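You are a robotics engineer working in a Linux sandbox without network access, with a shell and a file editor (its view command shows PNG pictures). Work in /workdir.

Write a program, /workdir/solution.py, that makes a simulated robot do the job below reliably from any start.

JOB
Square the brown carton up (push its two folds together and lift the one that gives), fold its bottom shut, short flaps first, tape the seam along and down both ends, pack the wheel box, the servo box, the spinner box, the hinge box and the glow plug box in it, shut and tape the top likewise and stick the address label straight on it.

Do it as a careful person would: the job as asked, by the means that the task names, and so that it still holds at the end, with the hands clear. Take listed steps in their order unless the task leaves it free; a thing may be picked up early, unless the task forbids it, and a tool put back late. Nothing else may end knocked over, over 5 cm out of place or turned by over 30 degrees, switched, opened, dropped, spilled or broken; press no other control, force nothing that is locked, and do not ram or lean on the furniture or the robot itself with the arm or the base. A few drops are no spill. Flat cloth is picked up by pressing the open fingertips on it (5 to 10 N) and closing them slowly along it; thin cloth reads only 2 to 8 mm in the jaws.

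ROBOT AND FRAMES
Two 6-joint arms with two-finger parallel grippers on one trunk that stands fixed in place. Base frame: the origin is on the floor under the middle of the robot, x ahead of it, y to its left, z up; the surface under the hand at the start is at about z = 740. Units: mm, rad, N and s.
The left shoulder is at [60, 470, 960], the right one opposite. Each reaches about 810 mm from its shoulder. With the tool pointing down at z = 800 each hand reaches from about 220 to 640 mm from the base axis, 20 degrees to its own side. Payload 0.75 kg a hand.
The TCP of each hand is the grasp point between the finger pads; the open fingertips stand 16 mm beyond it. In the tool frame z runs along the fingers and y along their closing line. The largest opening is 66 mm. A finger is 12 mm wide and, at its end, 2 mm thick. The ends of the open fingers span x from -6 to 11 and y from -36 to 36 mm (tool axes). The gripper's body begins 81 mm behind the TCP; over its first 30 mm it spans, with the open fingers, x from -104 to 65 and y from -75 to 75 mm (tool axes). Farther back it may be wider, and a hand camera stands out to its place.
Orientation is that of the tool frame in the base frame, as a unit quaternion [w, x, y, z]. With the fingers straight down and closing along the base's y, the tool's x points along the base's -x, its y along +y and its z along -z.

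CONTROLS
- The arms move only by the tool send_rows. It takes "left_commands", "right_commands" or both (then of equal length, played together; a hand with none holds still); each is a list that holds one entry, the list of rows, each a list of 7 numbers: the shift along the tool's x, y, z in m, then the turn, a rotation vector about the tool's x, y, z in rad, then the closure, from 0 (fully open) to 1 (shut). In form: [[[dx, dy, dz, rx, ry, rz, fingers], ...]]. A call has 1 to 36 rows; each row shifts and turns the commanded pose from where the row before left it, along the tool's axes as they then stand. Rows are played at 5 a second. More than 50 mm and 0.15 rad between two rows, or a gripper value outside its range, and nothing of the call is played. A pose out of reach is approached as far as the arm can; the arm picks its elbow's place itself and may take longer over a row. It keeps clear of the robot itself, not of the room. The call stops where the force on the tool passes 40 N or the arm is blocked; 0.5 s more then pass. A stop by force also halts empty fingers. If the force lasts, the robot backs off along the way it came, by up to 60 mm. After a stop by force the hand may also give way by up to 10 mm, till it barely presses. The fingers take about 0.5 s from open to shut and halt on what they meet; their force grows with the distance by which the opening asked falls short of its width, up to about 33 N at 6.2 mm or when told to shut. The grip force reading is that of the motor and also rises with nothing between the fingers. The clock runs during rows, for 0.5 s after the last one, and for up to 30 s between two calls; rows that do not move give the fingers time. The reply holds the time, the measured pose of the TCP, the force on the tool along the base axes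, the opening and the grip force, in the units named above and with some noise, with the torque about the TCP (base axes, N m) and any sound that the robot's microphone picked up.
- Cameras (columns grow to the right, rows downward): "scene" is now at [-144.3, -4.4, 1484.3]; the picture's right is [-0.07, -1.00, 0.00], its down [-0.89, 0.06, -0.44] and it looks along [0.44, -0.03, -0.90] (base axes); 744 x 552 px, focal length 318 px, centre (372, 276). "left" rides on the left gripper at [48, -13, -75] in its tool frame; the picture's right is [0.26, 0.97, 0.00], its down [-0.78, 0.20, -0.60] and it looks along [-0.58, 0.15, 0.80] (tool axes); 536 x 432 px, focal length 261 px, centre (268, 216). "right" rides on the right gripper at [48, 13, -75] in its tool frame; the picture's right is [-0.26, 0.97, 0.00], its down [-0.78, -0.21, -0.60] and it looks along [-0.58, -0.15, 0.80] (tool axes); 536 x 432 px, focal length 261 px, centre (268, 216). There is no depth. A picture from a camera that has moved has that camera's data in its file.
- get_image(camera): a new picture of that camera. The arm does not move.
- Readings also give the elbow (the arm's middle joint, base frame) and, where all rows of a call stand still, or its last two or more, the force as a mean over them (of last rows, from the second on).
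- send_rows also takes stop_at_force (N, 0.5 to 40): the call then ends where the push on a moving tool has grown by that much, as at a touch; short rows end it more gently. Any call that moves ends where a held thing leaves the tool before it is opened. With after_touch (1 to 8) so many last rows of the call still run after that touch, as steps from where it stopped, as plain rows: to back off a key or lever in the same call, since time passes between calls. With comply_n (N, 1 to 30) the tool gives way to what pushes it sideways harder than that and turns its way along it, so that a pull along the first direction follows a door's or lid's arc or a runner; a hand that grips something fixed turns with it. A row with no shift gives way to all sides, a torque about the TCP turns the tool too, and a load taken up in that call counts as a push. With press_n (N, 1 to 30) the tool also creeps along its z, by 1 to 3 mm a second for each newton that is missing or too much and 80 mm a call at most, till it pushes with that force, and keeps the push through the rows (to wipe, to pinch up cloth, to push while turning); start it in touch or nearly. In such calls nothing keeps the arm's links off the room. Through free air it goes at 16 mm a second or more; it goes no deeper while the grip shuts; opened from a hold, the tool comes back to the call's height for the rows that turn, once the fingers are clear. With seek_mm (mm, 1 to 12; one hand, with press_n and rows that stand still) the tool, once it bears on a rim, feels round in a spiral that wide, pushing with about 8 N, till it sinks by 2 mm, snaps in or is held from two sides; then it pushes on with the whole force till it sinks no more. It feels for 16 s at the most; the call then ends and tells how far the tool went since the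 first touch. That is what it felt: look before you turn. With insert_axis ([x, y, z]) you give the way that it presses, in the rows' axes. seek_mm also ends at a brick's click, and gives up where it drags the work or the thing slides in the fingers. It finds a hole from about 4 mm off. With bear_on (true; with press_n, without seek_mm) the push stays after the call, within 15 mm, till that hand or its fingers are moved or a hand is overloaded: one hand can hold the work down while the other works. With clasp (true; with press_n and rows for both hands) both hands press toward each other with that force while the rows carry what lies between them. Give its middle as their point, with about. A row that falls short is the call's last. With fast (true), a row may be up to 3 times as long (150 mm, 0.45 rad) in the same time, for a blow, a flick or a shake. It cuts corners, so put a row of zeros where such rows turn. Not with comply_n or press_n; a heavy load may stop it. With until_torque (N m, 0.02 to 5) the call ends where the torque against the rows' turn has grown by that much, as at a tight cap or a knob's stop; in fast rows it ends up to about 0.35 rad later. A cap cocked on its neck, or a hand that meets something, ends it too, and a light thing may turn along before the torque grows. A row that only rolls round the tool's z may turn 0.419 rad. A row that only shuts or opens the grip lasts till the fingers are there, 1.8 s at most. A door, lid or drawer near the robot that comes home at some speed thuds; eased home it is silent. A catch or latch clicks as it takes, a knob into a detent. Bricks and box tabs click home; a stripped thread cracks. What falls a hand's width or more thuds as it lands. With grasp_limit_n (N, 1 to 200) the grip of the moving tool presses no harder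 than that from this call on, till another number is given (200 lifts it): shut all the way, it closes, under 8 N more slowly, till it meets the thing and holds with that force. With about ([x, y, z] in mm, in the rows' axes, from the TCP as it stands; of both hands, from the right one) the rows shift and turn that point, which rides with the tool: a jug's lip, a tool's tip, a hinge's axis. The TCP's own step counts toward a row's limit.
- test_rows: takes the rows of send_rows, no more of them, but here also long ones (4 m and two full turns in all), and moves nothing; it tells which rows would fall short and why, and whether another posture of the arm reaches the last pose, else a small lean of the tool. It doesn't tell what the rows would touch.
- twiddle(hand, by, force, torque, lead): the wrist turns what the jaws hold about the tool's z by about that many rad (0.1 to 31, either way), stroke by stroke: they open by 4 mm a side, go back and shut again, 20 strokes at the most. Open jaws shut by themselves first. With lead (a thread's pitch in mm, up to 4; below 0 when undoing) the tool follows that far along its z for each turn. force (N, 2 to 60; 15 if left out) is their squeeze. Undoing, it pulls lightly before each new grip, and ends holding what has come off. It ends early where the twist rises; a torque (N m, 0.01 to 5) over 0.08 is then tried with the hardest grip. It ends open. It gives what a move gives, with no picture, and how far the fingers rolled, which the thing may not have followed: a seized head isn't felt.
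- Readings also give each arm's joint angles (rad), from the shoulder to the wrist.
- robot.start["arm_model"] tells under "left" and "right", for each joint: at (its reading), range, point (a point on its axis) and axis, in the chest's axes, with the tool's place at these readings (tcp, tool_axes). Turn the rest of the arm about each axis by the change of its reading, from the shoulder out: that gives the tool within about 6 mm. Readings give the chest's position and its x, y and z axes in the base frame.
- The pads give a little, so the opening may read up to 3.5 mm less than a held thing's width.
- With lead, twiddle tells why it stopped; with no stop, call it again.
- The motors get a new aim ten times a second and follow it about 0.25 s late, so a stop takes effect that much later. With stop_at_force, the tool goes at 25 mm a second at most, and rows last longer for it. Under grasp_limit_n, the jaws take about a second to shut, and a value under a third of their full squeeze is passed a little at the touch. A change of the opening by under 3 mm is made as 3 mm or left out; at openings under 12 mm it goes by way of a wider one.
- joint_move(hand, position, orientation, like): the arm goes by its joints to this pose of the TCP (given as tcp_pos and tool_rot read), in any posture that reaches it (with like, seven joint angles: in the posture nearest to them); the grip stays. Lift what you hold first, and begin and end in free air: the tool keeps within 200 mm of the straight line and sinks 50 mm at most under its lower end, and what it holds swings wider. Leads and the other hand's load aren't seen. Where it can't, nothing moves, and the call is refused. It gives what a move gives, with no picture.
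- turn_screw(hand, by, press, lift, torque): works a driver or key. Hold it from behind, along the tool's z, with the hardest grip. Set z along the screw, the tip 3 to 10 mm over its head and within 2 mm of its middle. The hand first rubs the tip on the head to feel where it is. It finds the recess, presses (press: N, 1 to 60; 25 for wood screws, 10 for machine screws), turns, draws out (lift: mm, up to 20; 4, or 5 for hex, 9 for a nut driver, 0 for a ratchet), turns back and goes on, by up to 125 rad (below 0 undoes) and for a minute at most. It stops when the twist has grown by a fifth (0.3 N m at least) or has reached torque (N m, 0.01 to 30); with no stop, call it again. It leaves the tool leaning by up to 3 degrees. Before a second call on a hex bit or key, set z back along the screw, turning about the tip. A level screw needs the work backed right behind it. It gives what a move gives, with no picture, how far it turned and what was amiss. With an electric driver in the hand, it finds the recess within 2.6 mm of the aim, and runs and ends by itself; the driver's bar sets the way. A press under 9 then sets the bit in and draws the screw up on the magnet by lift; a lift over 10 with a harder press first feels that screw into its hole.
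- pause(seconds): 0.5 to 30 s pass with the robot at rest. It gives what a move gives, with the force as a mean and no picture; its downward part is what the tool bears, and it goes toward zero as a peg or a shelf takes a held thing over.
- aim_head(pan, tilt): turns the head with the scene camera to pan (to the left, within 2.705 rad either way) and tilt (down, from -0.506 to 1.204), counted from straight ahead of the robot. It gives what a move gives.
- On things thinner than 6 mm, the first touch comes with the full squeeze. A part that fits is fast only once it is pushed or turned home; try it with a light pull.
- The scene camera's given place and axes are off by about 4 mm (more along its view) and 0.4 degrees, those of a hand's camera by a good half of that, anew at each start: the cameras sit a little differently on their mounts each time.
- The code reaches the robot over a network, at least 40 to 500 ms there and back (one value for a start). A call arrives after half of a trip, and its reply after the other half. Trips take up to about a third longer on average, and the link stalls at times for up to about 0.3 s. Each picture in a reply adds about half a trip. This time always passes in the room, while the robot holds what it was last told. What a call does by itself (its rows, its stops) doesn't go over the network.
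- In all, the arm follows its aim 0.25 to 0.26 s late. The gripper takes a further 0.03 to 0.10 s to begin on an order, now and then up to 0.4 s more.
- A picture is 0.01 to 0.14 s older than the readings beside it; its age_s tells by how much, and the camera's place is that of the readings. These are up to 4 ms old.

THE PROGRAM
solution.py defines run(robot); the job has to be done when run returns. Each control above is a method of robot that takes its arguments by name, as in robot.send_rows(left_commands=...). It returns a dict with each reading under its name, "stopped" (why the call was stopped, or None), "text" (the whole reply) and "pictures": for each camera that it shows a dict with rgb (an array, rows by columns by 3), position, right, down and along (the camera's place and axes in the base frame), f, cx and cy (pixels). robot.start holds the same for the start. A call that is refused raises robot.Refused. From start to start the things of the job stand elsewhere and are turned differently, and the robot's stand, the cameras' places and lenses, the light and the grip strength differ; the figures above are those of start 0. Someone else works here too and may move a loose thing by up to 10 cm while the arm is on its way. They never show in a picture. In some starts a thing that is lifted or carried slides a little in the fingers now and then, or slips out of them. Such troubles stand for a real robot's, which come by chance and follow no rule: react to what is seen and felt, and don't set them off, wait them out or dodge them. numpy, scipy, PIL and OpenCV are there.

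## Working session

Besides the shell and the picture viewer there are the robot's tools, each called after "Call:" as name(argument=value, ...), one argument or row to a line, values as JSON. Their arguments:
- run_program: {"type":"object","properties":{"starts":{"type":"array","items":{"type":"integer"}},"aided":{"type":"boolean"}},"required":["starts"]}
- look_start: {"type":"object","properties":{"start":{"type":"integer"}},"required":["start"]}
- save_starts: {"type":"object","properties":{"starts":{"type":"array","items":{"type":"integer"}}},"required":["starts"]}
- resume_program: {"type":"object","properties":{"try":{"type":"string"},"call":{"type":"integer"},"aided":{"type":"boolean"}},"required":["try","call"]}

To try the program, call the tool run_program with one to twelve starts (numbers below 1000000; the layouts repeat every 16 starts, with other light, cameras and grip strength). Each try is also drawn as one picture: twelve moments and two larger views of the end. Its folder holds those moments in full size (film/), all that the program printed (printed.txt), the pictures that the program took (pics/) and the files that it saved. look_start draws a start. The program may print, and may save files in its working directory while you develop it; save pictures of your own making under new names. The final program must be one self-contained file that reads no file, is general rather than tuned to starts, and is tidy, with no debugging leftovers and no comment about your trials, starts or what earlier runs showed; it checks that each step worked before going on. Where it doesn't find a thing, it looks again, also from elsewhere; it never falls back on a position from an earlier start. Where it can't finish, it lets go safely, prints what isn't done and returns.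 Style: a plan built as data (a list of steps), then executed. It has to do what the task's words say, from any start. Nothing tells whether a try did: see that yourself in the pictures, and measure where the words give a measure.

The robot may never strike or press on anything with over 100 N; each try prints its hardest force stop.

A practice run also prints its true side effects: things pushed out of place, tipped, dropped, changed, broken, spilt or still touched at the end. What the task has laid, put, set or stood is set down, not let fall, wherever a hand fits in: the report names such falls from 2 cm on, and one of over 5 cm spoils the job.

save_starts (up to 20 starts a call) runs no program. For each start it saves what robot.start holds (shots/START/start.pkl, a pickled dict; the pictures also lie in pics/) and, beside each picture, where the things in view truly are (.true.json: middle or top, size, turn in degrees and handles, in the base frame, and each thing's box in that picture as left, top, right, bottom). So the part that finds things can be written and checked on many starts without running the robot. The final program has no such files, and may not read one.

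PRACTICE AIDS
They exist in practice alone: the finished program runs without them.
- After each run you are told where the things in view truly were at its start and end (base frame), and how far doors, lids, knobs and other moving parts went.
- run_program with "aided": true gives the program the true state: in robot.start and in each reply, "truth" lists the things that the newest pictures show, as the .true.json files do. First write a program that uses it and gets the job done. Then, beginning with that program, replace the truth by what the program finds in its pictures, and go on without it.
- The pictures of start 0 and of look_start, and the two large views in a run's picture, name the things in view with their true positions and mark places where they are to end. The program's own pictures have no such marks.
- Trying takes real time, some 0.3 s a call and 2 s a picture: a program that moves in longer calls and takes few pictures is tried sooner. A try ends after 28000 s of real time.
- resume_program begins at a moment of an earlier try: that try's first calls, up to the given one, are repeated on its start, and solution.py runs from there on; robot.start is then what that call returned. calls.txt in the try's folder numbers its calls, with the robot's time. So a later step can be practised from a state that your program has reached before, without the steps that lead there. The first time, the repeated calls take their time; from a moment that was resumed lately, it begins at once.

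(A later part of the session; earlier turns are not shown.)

Call:
run_program(
  starts=[32,33,35,36,38,39,40,42,43,44,46,47],
  aided=true,
)

```text
start 32: the program ran to its end; ended at 896 s after 392 calls; force stops 0; side effects: none; picture: runs/074_start32/film.png
truly, at the start (base frame, mm): brown carton middle [302.0, -146.0, 742.0], turned -88.0 degrees; wheel box middle [402.0, 163.0, 753.0], turned -169.0 degrees; brown carton inside top [258.0, -148.0, 818.0], turned -88.0 degrees; servo box middle [503.0, 120.0, 755.0], turned 91.0 degrees; spinner box middle [289.0, 248.0, 760.0], turned 21.0 degrees; hinge box middle [450.0, 313.0, 750.0], turned 109.0 degrees; glow plug box middle [306.0, 113.0, 751.0], turned -99.0 degrees; address label middle [481.0, -459.0, 815.0], turned -98.0 degrees; carton leaflet middle [577.0, -165.0, 885.0], turned -90.0 degrees; brown carton back top flap middle [396.0, -293.0, 751.0], turned to 0.0 degrees (shut 90.0, open 0.0); brown carton front top flap middle [391.0, -143.0, 742.0], turned to 0.0 degrees (shut 90.0, open 0.0); brown carton left top flap middle [386.0, -108.0, 748.0], turned to 0.0 degrees (shut 90.0, open 0.0); brown carton back wall middle [307.0, -296.0, 751.0], turned to 178.0 degrees (shut 90.0, open 0.0); brown carton left wall middle [301.0, -111.0, 748.0], turned to 2.0 degrees (shut 90.0, open 0.0); brown carton back bottom flap middle [218.0, -299.0, 751.0], turned to 0.0 degrees (shut 90.0, open 0.0); brown carton left bottom flap middle [216.0, -114.0, 748.0], turned to 0.0 degrees (shut 90.0, open 0.0)
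truly, at the end (base frame, mm): brown carton middle [394.0, -28.0, 792.0], turned -44.0 degrees; address label middle [322.0, -109.0, 845.0], turned 46.0 degrees; label feeder middle [507.0, -462.0, 777.0], turned -98.0 degrees; brown carton right top flap middle [396.0, -137.0, 838.0], turned to 92.4 degrees (shut 90.0, open 0.0); brown carton back top flap middle [319.0, -115.0, 843.0], turned to 90.3 degrees (shut 90.0, open 0.0); brown carton right wall middle [424.0, -163.0, 792.0], turned to 87.7 degrees (shut 90.0, open 0.0); brown carton back wall middle [292.0, -143.0, 792.0], turned to 92.3 degrees (shut 90.0, open 0.0); blue tape gun middle [410.0, -655.0, 769.0], turned 13.0 degrees; carton leaflet middle [577.0, -165.0, 885.0], turned -90.0 degrees; brown carton front top flap middle [368.0, -55.0, 843.0], turned to 90.3 degrees (shut 90.0, open 0.0)
truly, parts that move: brown carton back top flap turns from 90 (shut) to 0 (open) degrees: 0 at the start, -45.2 to 90.4 on the way, 90.3 at the end; brown carton front top flap turns from 90 (shut) to 0 (open) degrees: 0 at the start, -40.1 to 90.4 on the way, 90.3 at the end; brown carton left top flap turns from 90 (shut) to 0 (open) degrees: 0 at the start, -0.4 to 149.4 on the way, 90.6 at the end; brown carton back wall turns from 90 (shut) to 0 (open) degrees: 178 at the start, 45 to 178 on the way, 92.3 at the end; brown carton left wall turns from 90 (shut) to 0 (open) degrees: 2 at the start, 2 to 135 on the way, 87.7 at the end; brown carton back bottom flap turns from 90 (shut) to 0 (open) degrees: 0 at the start, -5 to 90.4 on the way, 90 at the end; brown carton left bottom flap turns from 90 (shut) to 0 (open) degrees: 0 at the start, 0 to 153.2 on the way, 89.9 at the end; brown carton front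 bottom flap turns from 90 (shut) to 0 (open) degrees: 0 at the start, 0 to 90.4 on the way, 90 at the end

start 33: the program ran to its end; ended at 647 s after 241 calls; force stops 0; side effects: none; picture: runs/074_start33/film.png
truly, at the start (base frame, mm): brown carton middle [390.0, -51.0, 742.0], turned -84.0 degrees; wheel box middle [320.0, 283.0, 753.0], turned -15.0 degrees; brown carton inside top [345.0, -56.0, 818.0], turned -84.0 degrees; servo box middle [311.0, 160.0, 755.0], turned -8.0 degrees; spinner box middle [396.0, 377.0, 760.0], turned -131.0 degrees; hinge box middle [572.0, 258.0, 750.0], turned -97.0 degrees; glow plug box middle [588.0, 356.0, 751.0], turned 1.0 degrees; address label middle [580.0, -358.0, 815.0], turned -95.0 degrees; brown carton left bottom flap middle [301.0, -25.0, 748.0], turned to 0.0 degrees (shut 90.0, open 0.0); brown carton front bottom flap middle [301.0, -61.0, 742.0], turned to 0.0 degrees (shut 90.0, open 0.0); brown carton left wall middle [386.0, -16.0, 748.0], turned to 2.0 degrees (shut 90.0, open 0.0); brown carton back bottom flap middle [318.0, -210.0, 751.0], turned to 0.0 degrees (shut 90.0, open 0.0); brown carton back wall middle [406.0, -200.0, 751.0], turned to 178.0 degrees (shut 90.0, open 0.0); brown carton left top flap middle [470.0, -7.0, 748.0], turned to 0.0 degrees (shut 90.0, open 0.0); brown carton front top flap middle [478.0, -41.0, 742.0], turned to 0.0 degrees (shut 90.0, open 0.0); brown carton back top flap middle [494.0, -190.0, 751.0], turned to 0.0 degrees (shut 90.0, open 0.0)
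truly, at the end (base frame, mm): brown carton middle [320.0, -154.0, 866.0], turned -41.0 degrees; wheel box middle [320.0, 283.0, 753.0], turned -15.0 degrees; brown carton inside top [370.0, -96.0, 911.0], turned -41.0 degrees; servo box middle [421.0, 223.0, 755.0], turned 11.0 degrees; spinner box middle [396.0, 377.0, 760.0], turned -131.0 degrees; hinge box middle [572.0, 258.0, 750.0], turned -97.0 degrees; glow plug box middle [588.0, 356.0, 751.0], turned 1.0 degrees; address label middle [580.0, -358.0, 815.0], turned -95.0 degrees; brown carton front bottom flap middle [345.0, -125.0, 917.0], turned to 90.4 degrees (shut 90.0, open 0.0); brown carton right bottom flap middle [429.0, -146.0, 910.0], turned to 94.5 degrees (shut 90.0, open 0.0); brown carton right wall middle [457.0, -172.0, 866.0], turned to 87.4 degrees (shut 90.0, open 0.0); blue tape gun middle [468.0, -550.0, 769.0], turned 10.0 degrees; brown carton back bottom flap middle [401.0, -71.0, 917.0], turned to 90.4 degrees (shut 90.0, open 0.0); brown carton front top flap middle [320.0, -153.0, 778.0], turned to 1.5 degrees (shut 90.0, open 0.0); brown carton left bottom flap middle [316.0, -51.0, 911.0], turned to 93.9 degrees (shut 90.0, open 0.0); brown carton right top flap middle [457.0, -172.0, 782.0], turned to -0.0 degrees (shut 90.0, open 0.0)
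truly, parts that move: brown carton left bottom flap turns from 90 (shut) to 0 (open) degrees: 0 at the start, 0 to 157 on the way, 93.9 at the end; brown carton front bottom flap turns from 90 (shut) to 0 (open) degrees: 0 at the start, 0 to 90.4 on the way, 90.4 at the end; brown carton left wall turns from 90 (shut) to 0 (open) degrees: 2 at the start, 2 to 135 on the way, 87.4 at the end; brown carton back bottom flap turns from 90 (shut) to 0 (open) degrees: 0 at the start, -2.5 to 90.4 on the way, 90.4 at the end; brown carton back wall turns from 90 (shut) to 0 (open) degrees: 178 at the start, 45 to 178 on the way, 92.6 at the end; brown carton left top flap turns from 90 (shut) to 0 (open) degrees: 0 at the start, 0 to 0 on the way, 0 at the end; brown carton front top flap turns from 90 (shut) to 0 (open) degrees: 0 at the start, 0 to 2.2 on the way, 1.5 at the end; brown carton back top flap turns from 90 (shut) to 0 (open) degrees: 0 at the start, 0 to 5.7 on the way, 2.1 at the end

start 35: the program ran to its end; ended at 574 s after 226 calls; force stops 0; side effects: none; picture: runs/074_start35/film.png
truly, at the start (base frame, mm): brown carton middle [470.0, 40.0, 742.0], turned -90.0 degrees; wheel box middle [616.0, 362.0, 753.0], turned 79.0 degrees; brown carton inside top [425.0, 40.0, 818.0], turned -90.0 degrees; servo box middle [493.0, 215.0, 755.0], turned 139.0 degrees; spinner box middle [625.0, 265.0, 760.0], turned 112.0 degrees; hinge box middle [492.0, 381.0, 750.0], turned 158.0 degrees; glow plug box middle [406.0, 411.0, 751.0], turned 104.0 degrees; address label middle [605.0, -325.0, 815.0], turned -90.0 degrees; brown carton back bottom flap middle [381.0, -110.0, 751.0], turned to 0.0 degrees (shut 90.0, open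 0.0); brown carton front bottom flap middle [381.0, 40.0, 742.0], turned to 0.0 degrees (shut 90.0, open 0.0); brown carton left bottom flap middle [385.0, 75.0, 748.0], turned to 0.0 degrees (shut 90.0, open 0.0); brown carton back wall middle [470.0, -110.0, 751.0], turned to 178.0 degrees (shut 90.0, open 0.0); brown carton left wall middle [470.0, 75.0, 748.0], turned to 2.0 degrees (shut 90.0, open 0.0); brown carton back top flap middle [559.0, -110.0, 751.0], turned to 0.0 degrees (shut 90.0, open 0.0); brown carton front top flap middle [559.0, 40.0, 742.0], turned to 0.0 degrees (shut 90.0, open 0.0); brown carton left top flap middle [555.0, 75.0, 748.0], turned to 0.0 degrees (shut 90.0, open 0.0)
truly, at the end (base frame, mm): brown carton middle [319.0, -150.0, 866.0], turned -42.0 degrees; wheel box middle [616.0, 362.0, 753.0], turned 79.0 degrees; brown carton inside top [371.0, -94.0, 911.0], turned -42.0 degrees; servo box middle [517.0, 232.0, 755.0], turned 143.0 degrees; spinner box middle [625.0, 265.0, 760.0], turned 112.0 degrees; hinge box middle [492.0, 381.0, 750.0], turned 158.0 degrees; glow plug box middle [406.0, 411.0, 751.0], turned 104.0 degrees; address label middle [605.0, -325.0, 815.0], turned -90.0 degrees; brown carton right bottom flap middle [428.0, -144.0, 911.0], turned to 92.8 degrees (shut 90.0, open 0.0); brown carton front bottom flap middle [345.0, -122.0, 917.0], turned to 90.3 degrees (shut 90.0, open 0.0); brown carton right wall middle [456.0, -170.0, 866.0], turned to 87.7 degrees (shut 90.0, open 0.0); blue tape gun middle [510.0, -475.0, 769.0], turned 5.0 degrees; brown carton back bottom flap middle [401.0, -69.0, 917.0], turned to 90.4 degrees (shut 90.0, open 0.0); brown carton front top flap middle [320.0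, -150.0, 778.0], turned to 1.4 degrees (shut 90.0, open 0.0); brown carton left bottom flap middle [317.0, -47.0, 912.0], turned to 92.0 degrees (shut 90.0, open 0.0); brown carton right top flap middle [456.0, -171.0, 782.0], turned to -0.0 degrees (shut 90.0, open 0.0)
truly, parts that move: brown carton back bottom flap turns from 90 (shut) to 0 (open) degrees: 0 at the start, -6.3 to 90.4 on the way, 90.4 at the end; brown carton front bottom flap turns from 90 (shut) to 0 (open) degrees: 0 at the start, -1.4 to 90.4 on the way, 90.3 at the end; brown carton left bottom flap turns from 90 (shut) to 0 (open) degrees: 0 at the start, 0 to 153.8 on the way, 92 at the end; brown carton back wall turns from 90 (shut) to 0 (open) degrees: 178 at the start, 45 to 178 on the way, 92.3 at the end; brown carton left wall turns from 90 (shut) to 0 (open) degrees: 2 at the start, 2 to 135 on the way, 87.7 at the end; brown carton back top flap turns from 90 (shut) to 0 (open) degrees: 0 at the start, 0 to 5.6 on the way, 0.5 at the end; brown carton front top flap turns from 90 (shut) to 0 (open) degrees: 0 at the start, 0 to 1.9 on the way, 1.4 at the end; brown carton left top flap turns from 90 (shut) to 0 (open) degrees: 0 at the start, 0 to 0 on the way, 0 at the end

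start 36: the program ran to its end; ended at 878 s after 375 calls; force stops 0; side effects: none; picture: runs/074_start36/film.png
truly, at the start (base frame, mm): wheel box middle [517.0, 237.0, 753.0], turned -26.0 degrees; brown carton inside top [389.0, -87.0, 818.0], turned -78.0 degrees; servo box middle [351.0, 334.0, 755.0], turned -36.0 degrees; spinner box middle [432.0, 138.0, 760.0], turned -70.0 degrees; hinge box middle [639.0, 247.0, 750.0], turned 92.0 degrees; glow plug box middle [549.0, 136.0, 751.0], turned 101.0 degrees; address label middle [528.0, -418.0, 815.0], turned -77.0 degrees; brown carton left bottom flap middle [342.0, -61.0, 748.0], turned to 0.0 degrees (shut 90.0, open 0.0); brown carton front bottom flap middle [346.0, -96.0, 742.0], turned to 0.0 degrees (shut 90.0, open 0.0); brown carton left wall middle [426.0, -43.0, 748.0], turned to 2.0 degrees (shut 90.0, open 0.0); brown carton back bottom flap middle [376.0, -243.0, 751.0], turned to 0.0 degrees (shut 90.0, open 0.0); brown carton back wall middle [463.0, -225.0, 751.0], turned to 178.0 degrees (shut 90.0, open 0.0); brown carton left top flap middle [509.0, -26.0, 748.0], turned to 0.0 degrees (shut 90.0, open 0.0); brown carton front top flap middle [520.0, -60.0, 742.0], turned to 0.0 degrees (shut 90.0, open 0.0); brown carton back top flap middle [550.0, -207.0, 751.0], turned to 0.0 degrees (shut 90.0, open 0.0); carton leaflet middle [677.0, -115.0, 885.0], turned -90.0 degrees
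truly, at the end (base frame, mm): brown carton middle [435.0, -32.0, 792.0], turned -42.0 degrees; address label middle [361.0, -115.0, 845.0], turned 49.0 degrees; label feeder middle [553.0, -412.0, 777.0], turned -77.0 degrees; brown carton back top flap middle [362.0, -121.0, 843.0], turned to 90.3 degrees (shut 90.0, open 0.0); brown carton right top flap middle [439.0, -141.0, 837.0], turned to 92.7 degrees (shut 90.0, open 0.0); brown carton back wall middle [336.0, -150.0, 792.0], turned to 92.5 degrees (shut 90.0, open 0.0); brown carton right wall middle [468.0, -166.0, 792.0], turned to 87.5 degrees (shut 90.0, open 0.0); brown carton front top flap middle [409.0, -60.0, 843.0], turned to 90.3 degrees (shut 90.0, open 0.0); blue tape gun middle [569.0, -596.0, 769.0], turned 3.0 degrees; brown carton left top flap middle [332.0, -40.0, 839.0], turned to 90.4 degrees (shut 90.0, open 0.0)
truly, parts that move: brown carton left bottom flap turns from 90 (shut) to 0 (open) degrees: 0 at the start, 0 to 153.2 on the way, 89.9 at the end; brown carton front bottom flap turns from 90 (shut) to 0 (open) degrees: 0 at the start, -1.4 to 90.4 on the way, 90.1 at the end; brown carton left wall turns from 90 (shut) to 0 (open) degrees: 2 at the start, 2 to 135 on the way, 87.5 at the end; brown carton back bottom flap turns from 90 (shut) to 0 (open) degrees: 0 at the start, -4.8 to 90.4 on the way, 90 at the end; brown carton back wall turns from 90 (shut) to 0 (open) degrees: 178 at the start, 45 to 178 on the way, 92.5 at the end; brown carton left top flap turns from 90 (shut) to 0 (open) degrees: 0 at the start, -0.8 to 149 on the way, 90.4 at the end; brown carton front top flap turns from 90 (shut) to 0 (open) degrees: 0 at the start, -42.2 to 90.4 on the way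, 90.3 at the end; brown carton back top flap turns from 90 (shut) to 0 (open) degrees: 0 at the start, -43.7 to 90.4 on the way, 90.3 at the end

start 38: the program ran to its end; ended at 547 s after 256 calls; force stops 1, the hardest at 40 N; side effects: hinge box was let fall 5 cm into its place; picture: runs/074_start38/film.png
truly, at the start (base frame, mm): brown carton middle [406.0, -128.0, 742.0], turned -71.0 degrees; wheel box middle [417.0, 308.0, 753.0], turned -128.0 degrees; brown carton inside top [364.0, -143.0, 818.0], turned -71.0 degrees; servo box middle [466.0, 154.0, 755.0], turned -146.0 degrees; spinner box middle [543.0, 48.0, 760.0], turned -139.0 degrees; hinge box middle [659.0, 112.0, 750.0], turned 92.0 degrees; glow plug box middle [433.0, 55.0, 751.0], turned 72.0 degrees; address label middle [645.0, -468.0, 815.0], turned -93.0 degrees; brown carton back wall middle [455.0, -269.0, 751.0], turned to 178.0 degrees (shut 90.0, open 0.0); brown carton back bottom flap middle [372.0, -299.0, 751.0], turned to 0.0 degrees (shut 90.0, open 0.0); brown carton front bottom flap middle [322.0, -157.0, 742.0], turned to 0.0 degrees (shut 90.0, open 0.0); brown carton left wall middle [394.0, -95.0, 748.0], turned to 2.0 degrees (shut 90.0, open 0.0); brown carton left bottom flap middle [314.0, -123.0, 748.0], turned to 0.0 degrees (shut 90.0, open 0.0); brown carton back top flap middle [539.0, -240.0, 751.0], turned to 0.0 degrees (shut 90.0, open 0.0); brown carton front top flap middle [490.0, -99.0, 742.0], turned to 0.0 degrees (shut 90.0, open 0.0); brown carton left top flap middle [475.0, -67.0, 748.0], turned to 0.0 degrees (shut 90.0, open 0.0)
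truly, at the end (base frame, mm): brown carton middle [456.0, 23.0, 792.0], turned -114.0 degrees; wheel box middle [392.0, 121.0, 760.0], turned 157.0 degrees; brown carton inside top [386.0, 54.0, 748.0], turned -114.0 degrees; servo box middle [355.0, 69.0, 759.0], turned 156.0 degrees; spinner box middle [418.0, 48.0, 764.0], turned -25.0 degrees; hinge box middle [550.0, 195.0, 750.0], turned 80.0 degrees; glow plug box middle [344.0, 368.0, 751.0], turned 100.0 degrees; address label middle [645.0, -468.0, 815.0], turned -93.0 degrees; brown carton left top flap middle [430.0, 154.0, 877.0], turned to -0.9 degrees (shut 90.0, open 0.0); brown carton back top flap middle [289.0, 90.0, 871.0], turned to -42.9 degrees (shut 90.0, open 0.0); brown carton left wall middle [430.0, 154.0, 792.0], turned to 87.4 degrees (shut 90.0, open 0.0); brown carton right top flap middle [339.0, -51.0, 877.0], turned to -0.1 degrees (shut 90.0, open 0.0)
truly, parts that move: brown carton back wall turns from 90 (shut) to 0 (open) degrees: 178 at the start, 45 to 178 on the way, 92.6 at the end; brown carton back bottom flap turns from 90 (shut) to 0 (open) degrees: 0 at the start, -5.1 to 90.4 on the way, 90.2 at the end; brown carton front bottom flap turns from 90 (shut) to 0 (open) degrees: 0 at the start, -1.4 to 90.4 on the way, 90.3 at the end; brown carton left wall turns from 90 (shut) to 0 (open) degrees: 2 at the start, 2 to 135 on the way, 87.4 at the end; brown carton left bottom flap turns from 90 (shut) to 0 (open) degrees: 0 at the start, 0 to 154.2 on the way, 90 at the end; brown carton back top flap turns from 90 (shut) to 0 (open) degrees: 0 at the start, -43 to 2 on the way, -42.9 at the end; brown carton front top flap turns from 90 (shut) to 0 (open) degrees: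 0 at the start, -39.6 to 2 on the way, -39.4 at the end; brown carton left top flap turns from 90 (shut) to 0 (open) degrees: 0 at the start, -0.9 to 0.2 on the way, -0.9 at the end

start 39: the program ran to its end; ended at 647 s after 284 calls; force stops 0; side effects: none; picture: runs/074_start39/film.png
truly, at the start (base frame, mm): brown carton middle [420.0, 40.0, 742.0], turned -90.0 degrees; wheel box middle [530.0, 240.0, 753.0], turned 9.0 degrees; brown carton inside top [375.0, 40.0, 818.0], turned -90.0 degrees; servo box middle [312.0, 287.0, 755.0], turned -175.0 degrees; spinner box middle [565.0, 348.0, 760.0], turned -172.0 degrees; hinge box middle [464.0, 398.0, 750.0], turned -10.0 degrees; glow plug box middle [349.0, 394.0, 751.0], turned -132.0 degrees; address label middle [555.0, -325.0, 815.0], turned -90.0 degrees; brown carton back bottom flap middle [331.0, -110.0, 751.0], turned to 0.0 degrees (shut 90.0, open 0.0); brown carton back wall middle [420.0, -110.0, 751.0], turned to 178.0 degrees (shut 90.0, open 0.0); brown carton front bottom flap middle [331.0, 40.0, 742.0], turned to 0.0 degrees (shut 90.0, open 0.0); brown carton left bottom flap middle [335.0, 75.0, 748.0], turned to 0.0 degrees (shut 90.0, open 0.0); brown carton left wall middle [420.0, 75.0, 748.0], turned to 2.0 degrees (shut 90.0, open 0.0); carton leaflet middle [627.0, -15.0, 885.0], turned -90.0 degrees; brown carton back top flap middle [509.0, -110.0, 751.0], turned to 0.0 degrees (shut 90.0, open 0.0); brown carton front top flap middle [509.0, 40.0, 742.0], turned to 0.0 degrees (shut 90.0, open 0.0)
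truly, at the end (base frame, mm): brown carton middle [436.0, -35.0, 792.0], turned -41.0 degrees; address label middle [369.0, -120.0, 845.0], turned 51.0 degrees; blue tape gun middle [457.0, -479.0, 769.0], turned 4.0 degrees; brown carton back top flap middle [365.0, -126.0, 843.0], turned to 90.3 degrees (shut 90.0, open 0.0); brown carton right top flap middle [443.0, -144.0, 837.0], turned to 93.1 degrees (shut 90.0, open 0.0); brown carton back wall middle [340.0, -155.0, 792.0], turned to 92.5 degrees (shut 90.0, open 0.0); label feeder middle [582.0, -325.0, 777.0], turned -90.0 degrees; brown carton right wall middle [473.0, -168.0, 792.0], turned to 87.5 degrees (shut 90.0, open 0.0); brown carton front top flap middle [411.0, -63.0, 843.0], turned to 90.3 degrees (shut 90.0, open 0.0); brown carton left top flap middle [333.0, -45.0, 839.0], turned to 90.5 degrees (shut 90.0, open 0.0)
truly, parts that move: brown carton back bottom flap turns from 90 (shut) to 0 (open) degrees: 0 at the start, -4.7 to 90.4 on the way, 90 at the end; brown carton back wall turns from 90 (shut) to 0 (open) degrees: 178 at the start, 46.2 to 178 on the way, 92.5 at the end; brown carton front bottom flap turns from 90 (shut) to 0 (open) degrees: 0 at the start, -1 to 90.3 on the way, 90 at the end; brown carton left bottom flap turns from 90 (shut) to 0 (open) degrees: 0 at the start, 0 to 150.4 on the way, 89.9 at the end; brown carton left wall turns from 90 (shut) to 0 (open) degrees: 2 at the start, 2 to 133.8 on the way, 87.5 at the end; brown carton back top flap turns from 90 (shut) to 0 (open) degrees: 0 at the start, -44.3 to 90.4 on the way, 90.3 at the end; brown carton front top flap turns from 90 (shut) to 0 (open) degrees: 0 at the start, -43.3 to 90.3 on the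 way, 90.3 at the end; brown carton left top flap turns from 90 (shut) to 0 (open) degrees: 0 at the start, 0 to 149.2 on the way, 90.5 at the end

start 40: the program ran to its end; ended at 947 s after 391 calls; force stops 0; side effects: none; picture: runs/074_start40/film.png
truly, at the start (base frame, mm): wheel box middle [488.0, 238.0, 753.0], turned -33.0 degrees; brown carton inside top [312.0, 13.0, 818.0], turned -74.0 degrees; servo box middle [343.0, 236.0, 755.0], turned 139.0 degrees; spinner box middle [595.0, 265.0, 760.0], turned 92.0 degrees; hinge box middle [504.0, 377.0, 750.0], turned 44.0 degrees; glow plug box middle [312.0, 368.0, 751.0], turned 53.0 degrees; address label middle [477.0, -310.0, 815.0], turned -92.0 degrees; brown carton back wall middle [397.0, -118.0, 751.0], turned to 178.0 degrees (shut 90.0, open 0.0); brown carton back bottom flap middle [311.0, -143.0, 751.0], turned to 0.0 degrees (shut 90.0, open 0.0); brown carton front bottom flap middle [269.0, 1.0, 742.0], turned to 0.0 degrees (shut 90.0, open 0.0); brown carton back top flap middle [482.0, -93.0, 751.0], turned to 0.0 degrees (shut 90.0, open 0.0); brown carton left wall middle [345.0, 59.0, 748.0], turned to 2.0 degrees (shut 90.0, open 0.0); brown carton left bottom flap middle [263.0, 36.0, 748.0], turned to 0.0 degrees (shut 90.0, open 0.0); brown carton front top flap middle [440.0, 51.0, 742.0], turned to 0.0 degrees (shut 90.0, open 0.0); brown carton left top flap middle [426.0, 83.0, 748.0], turned to 0.0 degrees (shut 90.0, open 0.0); carton leaflet middle [627.0, -15.0, 885.0], turned -90.0 degrees
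truly, at the end (base frame, mm): brown carton middle [436.0, -43.0, 792.0], turned -46.0 degrees; address label middle [357.0, -121.0, 845.0], turned 44.0 degrees; label feeder middle [503.0, -310.0, 777.0], turned -92.0 degrees; brown carton right top flap middle [431.0, -151.0, 838.0], turned to 92.0 degrees (shut 90.0, open 0.0); brown carton back top flap middle [354.0, -124.0, 843.0], turned to 90.2 degrees (shut 90.0, open 0.0); blue tape gun middle [514.0, -516.0, 769.0], turned 8.0 degrees; brown carton back wall middle [326.0, -151.0, 792.0], turned to 91.0 degrees (shut 90.0, open 0.0); brown carton right wall middle [458.0, -178.0, 792.0], turned to 89.0 degrees (shut 90.0, open 0.0); brown carton front top flap middle [408.0, -69.0, 843.0], turned to 90.4 degrees (shut 90.0, open 0.0)
truly, parts that move: brown carton back wall turns from 90 (shut) to 0 (open) degrees: 178 at the start, 45 to 178 on the way, 91 at the end; brown carton back bottom flap turns from 90 (shut) to 0 (open) degrees: 0 at the start, -8.4 to 90.5 on the way, 90 at the end; brown carton front bottom flap turns from 90 (shut) to 0 (open) degrees: 0 at the start, -1.4 to 90.4 on the way, 90.1 at the end; brown carton back top flap turns from 90 (shut) to 0 (open) degrees: 0 at the start, -44 to 90.4 on the way, 90.2 at the end; brown carton left wall turns from 90 (shut) to 0 (open) degrees: 2 at the start, 2 to 135 on the way, 89 at the end; brown carton left bottom flap turns from 90 (shut) to 0 (open) degrees: 0 at the start, 0 to 150.8 on the way, 89.9 at the end; brown carton front top flap turns from 90 (shut) to 0 (open) degrees: 0 at the start, -39.9 to 90.4 on the way, 90.4 at the end; brown carton left top flap turns from 90 (shut) to 0 (open) degrees: 0 at the start, -0.3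 to 149.1 on the way, 91.2 at the end

start 42: the program ran to its end; ended at 868 s after 363 calls; force stops 0; side effects: none; picture: runs/074_start42/film.png
truly, at the start (base frame, mm): brown carton middle [516.0, -38.0, 742.0], turned -87.0 degrees; wheel box middle [396.0, 140.0, 753.0], turned 118.0 degrees; brown carton inside top [472.0, -41.0, 818.0], turned -87.0 degrees; servo box middle [444.0, 253.0, 755.0], turned -134.0 degrees; spinner box middle [536.0, 239.0, 760.0], turned 52.0 degrees; hinge box middle [637.0, 284.0, 750.0], turned 144.0 degrees; glow plug box middle [529.0, 126.0, 751.0], turned 36.0 degrees; address label middle [608.0, -407.0, 815.0], turned -101.0 degrees; brown carton left bottom flap middle [429.0, -8.0, 748.0], turned to 0.0 degrees (shut 90.0, open 0.0); brown carton front bottom flap middle [427.0, -44.0, 742.0], turned to 0.0 degrees (shut 90.0, open 0.0); brown carton left wall middle [514.0, -3.0, 748.0], turned to 2.0 degrees (shut 90.0, open 0.0); brown carton back bottom flap middle [436.0, -193.0, 751.0], turned to 0.0 degrees (shut 90.0, open 0.0); brown carton left top flap middle [599.0, 2.0, 748.0], turned to 0.0 degrees (shut 90.0, open 0.0); brown carton back wall middle [525.0, -188.0, 751.0], turned to 178.0 degrees (shut 90.0, open 0.0); brown carton front top flap middle [605.0, -33.0, 742.0], turned to 0.0 degrees (shut 90.0, open 0.0)
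truly, at the end (base frame, mm): brown carton middle [482.0, -29.0, 792.0], turned -42.0 degrees; address label middle [411.0, -110.0, 845.0], turned 48.0 degrees; brown carton back top flap middle [410.0, -119.0, 843.0], turned to 90.1 degrees (shut 90.0, open 0.0); brown carton back wall middle [384.0, -147.0, 792.0], turned to 92.5 degrees (shut 90.0, open 0.0); label feeder middle [634.0, -413.0, 777.0], turned -101.0 degrees; blue tape gun middle [579.0, -569.0, 769.0], turned -4.0 degrees
truly, parts that move: brown carton left bottom flap turns from 90 (shut) to 0 (open) degrees: 0 at the start, 0 to 153.2 on the way, 89.9 at the end; brown carton front bottom flap turns from 90 (shut) to 0 (open) degrees: 0 at the start, 0 to 90.4 on the way, 90 at the end; brown carton left wall turns from 90 (shut) to 0 (open) degrees: 2 at the start, 2 to 134.9 on the way, 87.5 at the end; brown carton back bottom flap turns from 90 (shut) to 0 (open) degrees: 0 at the start, -6.4 to 90.4 on the way, 90 at the end; brown carton left top flap turns from 90 (shut) to 0 (open) degrees: 0 at the start, -0.6 to 149.2 on the way, 90.7 at the end; brown carton back wall turns from 90 (shut) to 0 (open) degrees: 178 at the start, 45.1 to 178 on the way, 92.5 at the end; brown carton front top flap turns from 90 (shut) to 0 (open) degrees: 0 at the start, -40.5 to 90.3 on the way, 90.3 at the end; brown carton back top flap turns from 90 (shut) to 0 (open) degrees: 0 at the start, -45 to 90.3 on the way, 90.1 at the end

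start 43: the program ran to its end; ended at 813 s after 336 calls; force stops 0; side effects: none; picture: runs/074_start43/film.png
truly, at the start (base frame, mm): brown carton middle [420.0, -10.0, 742.0], turned -90.0 degrees; wheel box middle [415.0, 152.0, 753.0], turned 17.0 degrees; brown carton inside top [375.0, -10.0, 818.0], turned -90.0 degrees; servo box middle [301.0, 141.0, 755.0], turned 99.0 degrees; spinner box middle [399.0, 339.0, 760.0], turned -35.0 degrees; hinge box middle [558.0, 328.0, 750.0], turned 60.0 degrees; glow plug box middle [283.0, 345.0, 751.0], turned -114.0 degrees; address label middle [555.0, -375.0, 815.0], turned -90.0 degrees; brown carton back bottom flap middle [331.0, -160.0, 751.0], turned to 0.0 degrees (shut 90.0, open 0.0); brown carton back wall middle [420.0, -160.0, 751.0], turned to 178.0 degrees (shut 90.0, open 0.0); brown carton front bottom flap middle [331.0, -10.0, 742.0], turned to 0.0 degrees (shut 90.0, open 0.0); brown carton left bottom flap middle [335.0, 25.0, 748.0], turned to 0.0 degrees (shut 90.0, open 0.0); brown carton left wall middle [420.0, 25.0, 748.0], turned to 2.0 degrees (shut 90.0, open 0.0); brown carton back top flap middle [509.0, -160.0, 751.0], turned to 0.0 degrees (shut 90.0, open 0.0); brown carton left top flap middle [505.0, 25.0, 748.0], turned to 0.0 degrees (shut 90.0, open 0.0); brown carton front top flap middle [509.0, -10.0, 742.0], turned to 0.0 degrees (shut 90.0, open 0.0)
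truly, at the end (base frame, mm): glow plug box middle [443.0, -102.0, 758.0], turned 44.0 degrees; address label middle [555.0, -375.0, 815.0], turned -90.0 degrees; blue tape gun middle [462.0, -520.0, 769.0], turned 5.0 degrees; brown carton right top flap middle [428.0, -137.0, 838.0], turned to 91.3 degrees (shut 90.0, open 0.0); brown carton back top flap middle [351.0, -114.0, 843.0], turned to 90.2 degrees (shut 90.0, open 0.0); brown carton back wall middle [324.0, -142.0, 792.0], turned to 92.1 degrees (shut 90.0, open 0.0); label feeder middle [581.0, -375.0, 777.0], turned -90.0 degrees; brown carton right wall middle [456.0, -162.0, 792.0], turned to 87.9 degrees (shut 90.0, open 0.0); brown carton front top flap middle [400.0, -55.0, 843.0], turned to 90.3 degrees (shut 90.0, open 0.0)
truly, parts that move: brown carton back bottom flap turns from 90 (shut) to 0 (open) degrees: 0 at the start, -4.4 to 90.4 on the way, 90 at the end; brown carton back wall turns from 90 (shut) to 0 (open) degrees: 178 at the start, 45 to 178 on the way, 92.1 at the end; brown carton front bottom flap turns from 90 (shut) to 0 (open) degrees: 0 at the start, 0 to 90.4 on the way, 90.1 at the end; brown carton left bottom flap turns from 90 (shut) to 0 (open) degrees: 0 at the start, 0 to 155.4 on the way, 89.9 at the end; brown carton left wall turns from 90 (shut) to 0 (open) degrees: 2 at the start, 2 to 135 on the way, 87.9 at the end; brown carton back top flap turns from 90 (shut) to 0 (open) degrees: 0 at the start, -44.8 to 90.4 on the way, 90.2 at the end; brown carton left top flap turns from 90 (shut) to 0 (open) degrees: 0 at the start, -0.2 to 149.3 on the way, 90.6 at the end; brown carton front top flap turns from 90 (shut) to 0 (open) degrees: 0 at the start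, -41.1 to 90.4 on the way, 90.3 at the end

start 44: the program ran to its end; ended at 494 s after 208 calls; force stops 2, the hardest at 40 N; side effects: sc gun is still touched; picture: runs/074_start44/film.png
truly, at the start (base frame, mm): brown carton middle [473.0, 3.0, 742.0], turned -93.0 degrees; wheel box middle [507.0, 196.0, 753.0], turned -73.0 degrees; brown carton inside top [428.0, 5.0, 818.0], turned -93.0 degrees; servo box middle [511.0, 380.0, 755.0], turned 103.0 degrees; spinner box middle [401.0, 241.0, 760.0], turned -103.0 degrees; hinge box middle [705.0, 275.0, 750.0], turned -126.0 degrees; glow plug box middle [503.0, 285.0, 751.0], turned -10.0 degrees; address label middle [671.0, -352.0, 815.0], turned -91.0 degrees; brown carton back bottom flap middle [375.0, -141.0, 751.0], turned to 0.0 degrees (shut 90.0, open 0.0); brown carton back wall middle [463.0, -147.0, 751.0], turned to 178.0 degrees (shut 90.0, open 0.0); brown carton front bottom flap middle [384.0, 8.0, 742.0], turned to 0.0 degrees (shut 90.0, open 0.0); brown carton left bottom flap middle [390.0, 43.0, 748.0], turned to 0.0 degrees (shut 90.0, open 0.0); brown carton left wall middle [475.0, 38.0, 748.0], turned to 2.0 degrees (shut 90.0, open 0.0); brown carton back top flap middle [552.0, -152.0, 751.0], turned to 0.0 degrees (shut 90.0, open 0.0); brown carton front top flap middle [561.0, -3.0, 742.0], turned to 0.0 degrees (shut 90.0, open 0.0); brown carton left top flap middle [559.0, 33.0, 748.0], turned to 0.0 degrees (shut 90.0, open 0.0)
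truly, at the end (base frame, mm): brown carton middle [384.0, -138.0, 866.0], turned -41.0 degrees; wheel box middle [386.0, 361.0, 753.0], turned -58.0 degrees; brown carton inside top [435.0, -80.0, 911.0], turned -41.0 degrees; servo box middle [511.0, 380.0, 755.0], turned 103.0 degrees; spinner box middle [429.0, 466.0, 760.0], turned -67.0 degrees; hinge box middle [705.0, 275.0, 750.0], turned -126.0 degrees; glow plug box middle [503.0, 285.0, 751.0], turned -10.0 degrees; address label middle [671.0, -352.0, 815.0], turned -91.0 degrees; blue tape gun middle [568.0, -563.0, 853.0], turned 31.0 degrees; round cowl middle [500.0, -850.0, 784.0], turned -90.0 degrees; label feeder middle [697.0, -352.0, 777.0], turned -91.0 degrees; speed controller middle [340.0, -850.0, 747.0], turned -90.0 degrees; standoff middle [349.0, -954.0, 760.0], turned -90.0 degrees; thumb nut middle [301.0, -954.0, 754.0], turned 90.0 degrees
truly, parts that move: brown carton back bottom flap turns from 90 (shut) to 0 (open) degrees: 0 at the start, -6.4 to 90.4 on the way, 90.4 at the end; brown carton back wall turns from 90 (shut) to 0 (open) degrees: 178 at the start, 46 to 178 on the way, 92.3 at the end; brown carton front bottom flap turns from 90 (shut) to 0 (open) degrees: 0 at the start, 0 to 90.4 on the way, 90.4 at the end; brown carton left bottom flap turns from 90 (shut) to 0 (open) degrees: 0 at the start, 0 to 153.1 on the way, 91.2 at the end; brown carton left wall turns from 90 (shut) to 0 (open) degrees: 2 at the start, 2 to 134 on the way, 87.7 at the end; brown carton back top flap turns from 90 (shut) to 0 (open) degrees: 0 at the start, 0 to 3.1 on the way, 0.9 at the end; brown carton front top flap turns from 90 (shut) to 0 (open) degrees: 0 at the start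, -0.5 to 2 on the way, 0.7 at the end; brown carton left top flap turns from 90 (shut) to 0 (open) degrees: 0 at the start, 0 to 0 on the way, 0 at the end
The right hand could not be taken clear: a move was cut short: stopped in row 36 (right hand): the force on the tool passed its limit at 40 N (the readings are from after the stop); the commanded pose is now the measured one.

start 46: the program ran to its end; ended at 509 s after 236 calls; force stops 0; side effects: none; picture: runs/074_start46/film.png
truly, at the start (base frame, mm): brown carton middle [450.0, 113.0, 742.0], turned -76.0 degrees; wheel box middle [656.0, 260.0, 753.0], turned -4.0 degrees; brown carton inside top [406.0, 102.0, 818.0], turned -76.0 degrees; servo box middle [417.0, 490.0, 755.0], turned -84.0 degrees; spinner box middle [635.0, 359.0, 760.0], turned -164.0 degrees; hinge box middle [528.0, 392.0, 750.0], turned 118.0 degrees; glow plug box middle [485.0, 292.0, 751.0], turned -8.0 degrees; address label middle [654.0, -303.0, 815.0], turned -93.0 degrees; brown carton left bottom flap middle [359.0, 127.0, 748.0], turned to 0.0 degrees (shut 90.0, open 0.0); brown carton left wall middle [441.0, 147.0, 748.0], turned to 2.0 degrees (shut 90.0, open 0.0); brown carton back bottom flap middle [400.0, -54.0, 751.0], turned to 0.0 degrees (shut 90.0, open 0.0); brown carton front bottom flap middle [364.0, 92.0, 742.0], turned to 0.0 degrees (shut 90.0, open 0.0); brown carton left top flap middle [523.0, 168.0, 748.0], turned to 0.0 degrees (shut 90.0, open 0.0); brown carton front top flap middle [536.0, 135.0, 742.0], turned to 0.0 degrees (shut 90.0, open 0.0); brown carton back wall middle [486.0, -32.0, 751.0], turned to 178.0 degrees (shut 90.0, open 0.0); brown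 carton back top flap middle [572.0, -10.0, 751.0], turned to 0.0 degrees (shut 90.0, open 0.0)
truly, at the end (base frame, mm): brown carton middle [468.0, -27.0, 792.0], turned -39.0 degrees; glow plug box middle [490.0, -97.0, 758.0], turned -129.0 degrees; address label middle [654.0, -303.0, 815.0], turned -93.0 degrees; brown carton back top flap middle [391.0, -128.0, 871.0], turned to 43.4 degrees (shut 90.0, open 0.0); brown carton back wall middle [374.0, -148.0, 792.0], turned to 91.7 degrees (shut 90.0, open 0.0); brown carton right top flap middle [478.0, -135.0, 836.0], turned to 94.2 degrees (shut 90.0, open 0.0); blue tape gun middle [576.0, -475.0, 769.0], turned 2.0 degrees; brown carton right wall middle [508.0, -158.0, 792.0], turned to 88.3 degrees (shut 90.0, open 0.0); brown carton front top flap middle [452.0, -46.0, 872.0], turned to 40.1 degrees (shut 90.0, open 0.0)
truly, parts that move: brown carton left bottom flap turns from 90 (shut) to 0 (open) degrees: 0 at the start, 0 to 152.7 on the way, 89.9 at the end; brown carton left wall turns from 90 (shut) to 0 (open) degrees: 2 at the start, 2 to 134.3 on the way, 88.3 at the end; brown carton back bottom flap turns from 90 (shut) to 0 (open) degrees: 0 at the start, -6.7 to 90.4 on the way, 90 at the end; brown carton front bottom flap turns from 90 (shut) to 0 (open) degrees: 0 at the start, 0 to 90.4 on the way, 90.1 at the end; brown carton left top flap turns from 90 (shut) to 0 (open) degrees: 0 at the start, -1.1 to 146.2 on the way, 89 at the end; brown carton front top flap turns from 90 (shut) to 0 (open) degrees: 0 at the start, -40.4 to 80.3 on the way, 40.1 at the end; brown carton back wall turns from 90 (shut) to 0 (open) degrees: 178 at the start, 45.7 to 178 on the way, 91.7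 at the end; brown carton back top flap turns from 90 (shut) to 0 (open) degrees: 0 at the start, -43.9 to 86.2 on the way, 43.4 at the end

start 47: the program ran to its end; ended at 543 s after 209 calls; force stops 0; side effects: none; picture: runs/074_start47/film.png
truly, at the start (base frame, mm): brown carton middle [470.0, 90.0, 742.0], turned -90.0 degrees; wheel box middle [593.0, 424.0, 753.0], turned 84.0 degrees; brown carton inside top [425.0, 90.0, 818.0], turned -90.0 degrees; servo box middle [423.0, 299.0, 755.0], turned -132.0 degrees; spinner box middle [333.0, 334.0, 760.0], turned -58.0 degrees; hinge box middle [342.0, 470.0, 750.0], turned 83.0 degrees; glow plug box middle [435.0, 464.0, 751.0], turned 82.0 degrees; address label middle [605.0, -275.0, 815.0], turned -90.0 degrees; brown carton back bottom flap middle [381.0, -60.0, 751.0], turned to 0.0 degrees (shut 90.0, open 0.0); brown carton back wall middle [470.0, -60.0, 751.0], turned to 178.0 degrees (shut 90.0, open 0.0); brown carton front bottom flap middle [381.0, 90.0, 742.0], turned to 0.0 degrees (shut 90.0, open 0.0); brown carton left bottom flap middle [385.0, 125.0, 748.0], turned to 0.0 degrees (shut 90.0, open 0.0); brown carton back top flap middle [559.0, -60.0, 751.0], turned to 0.0 degrees (shut 90.0, open 0.0); brown carton left wall middle [470.0, 125.0, 748.0], turned to 2.0 degrees (shut 90.0, open 0.0); brown carton front top flap middle [559.0, 90.0, 742.0], turned to 0.0 degrees (shut 90.0, open 0.0); brown carton left top flap middle [555.0, 125.0, 748.0], turned to 0.0 degrees (shut 90.0, open 0.0)
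truly, at the end (base frame, mm): brown carton middle [314.0, -148.0, 866.0], turned -42.0 degrees; wheel box middle [593.0, 424.0, 753.0], turned 84.0 degrees; brown carton inside top [365.0, -91.0, 911.0], turned -42.0 degrees; servo box middle [423.0, 299.0, 755.0], turned -132.0 degrees; spinner box middle [333.0, 334.0, 760.0], turned -58.0 degrees; hinge box middle [342.0, 470.0, 750.0], turned 83.0 degrees; glow plug box middle [435.0, 464.0, 751.0], turned 82.0 degrees; address label middle [605.0, -275.0, 815.0], turned -90.0 degrees; brown carton right bottom flap middle [424.0, -141.0, 911.0], turned to 94.1 degrees (shut 90.0, open 0.0); brown carton front bottom flap middle [339.0, -120.0, 917.0], turned to 90.4 degrees (shut 90.0, open 0.0); brown carton right wall middle [451.0, -168.0, 866.0], turned to 87.5 degrees (shut 90.0, open 0.0); blue tape gun middle [513.0, -424.0, 769.0], turned 3.0 degrees; brown carton back bottom flap middle [396.0, -67.0, 917.0], turned to 90.4 degrees (shut 90.0, open 0.0); brown carton front top flap middle [314.0, -148.0, 778.0], turned to 0.6 degrees (shut 90.0, open 0.0); brown carton left bottom flap middle [311.0, -45.0, 911.0], turned to 93.2 degrees (shut 90.0, open 0.0); brown carton right top flap middle [451.0, -168.0, 782.0], turned to -0.0 degrees (shut 90.0, open 0.0)
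truly, parts that move: brown carton back bottom flap turns from 90 (shut) to 0 (open) degrees: 0 at the start, -3.7 to 90.4 on the way, 90.4 at the end; brown carton back wall turns from 90 (shut) to 0 (open) degrees: 178 at the start, 45 to 178 on the way, 92.5 at the end; brown carton front bottom flap turns from 90 (shut) to 0 (open) degrees: 0 at the start, -0.4 to 90.5 on the way, 90.4 at the end; brown carton left bottom flap turns from 90 (shut) to 0 (open) degrees: 0 at the start, 0 to 155.8 on the way, 93.2 at the end; brown carton back top flap turns from 90 (shut) to 0 (open) degrees: 0 at the start, 0 to 7.3 on the way, 2 at the end; brown carton left wall turns from 90 (shut) to 0 (open) degrees: 2 at the start, 2 to 135 on the way, 87.5 at the end; brown carton front top flap turns from 90 (shut) to 0 (open) degrees: 0 at the start, 0 to 1.7 on the way, 0.6 at the end; brown carton left top flap turns from 90 (shut) to 0 (open) degrees: 0 at the start, 0 to 0 on the way, 0 at the end
```

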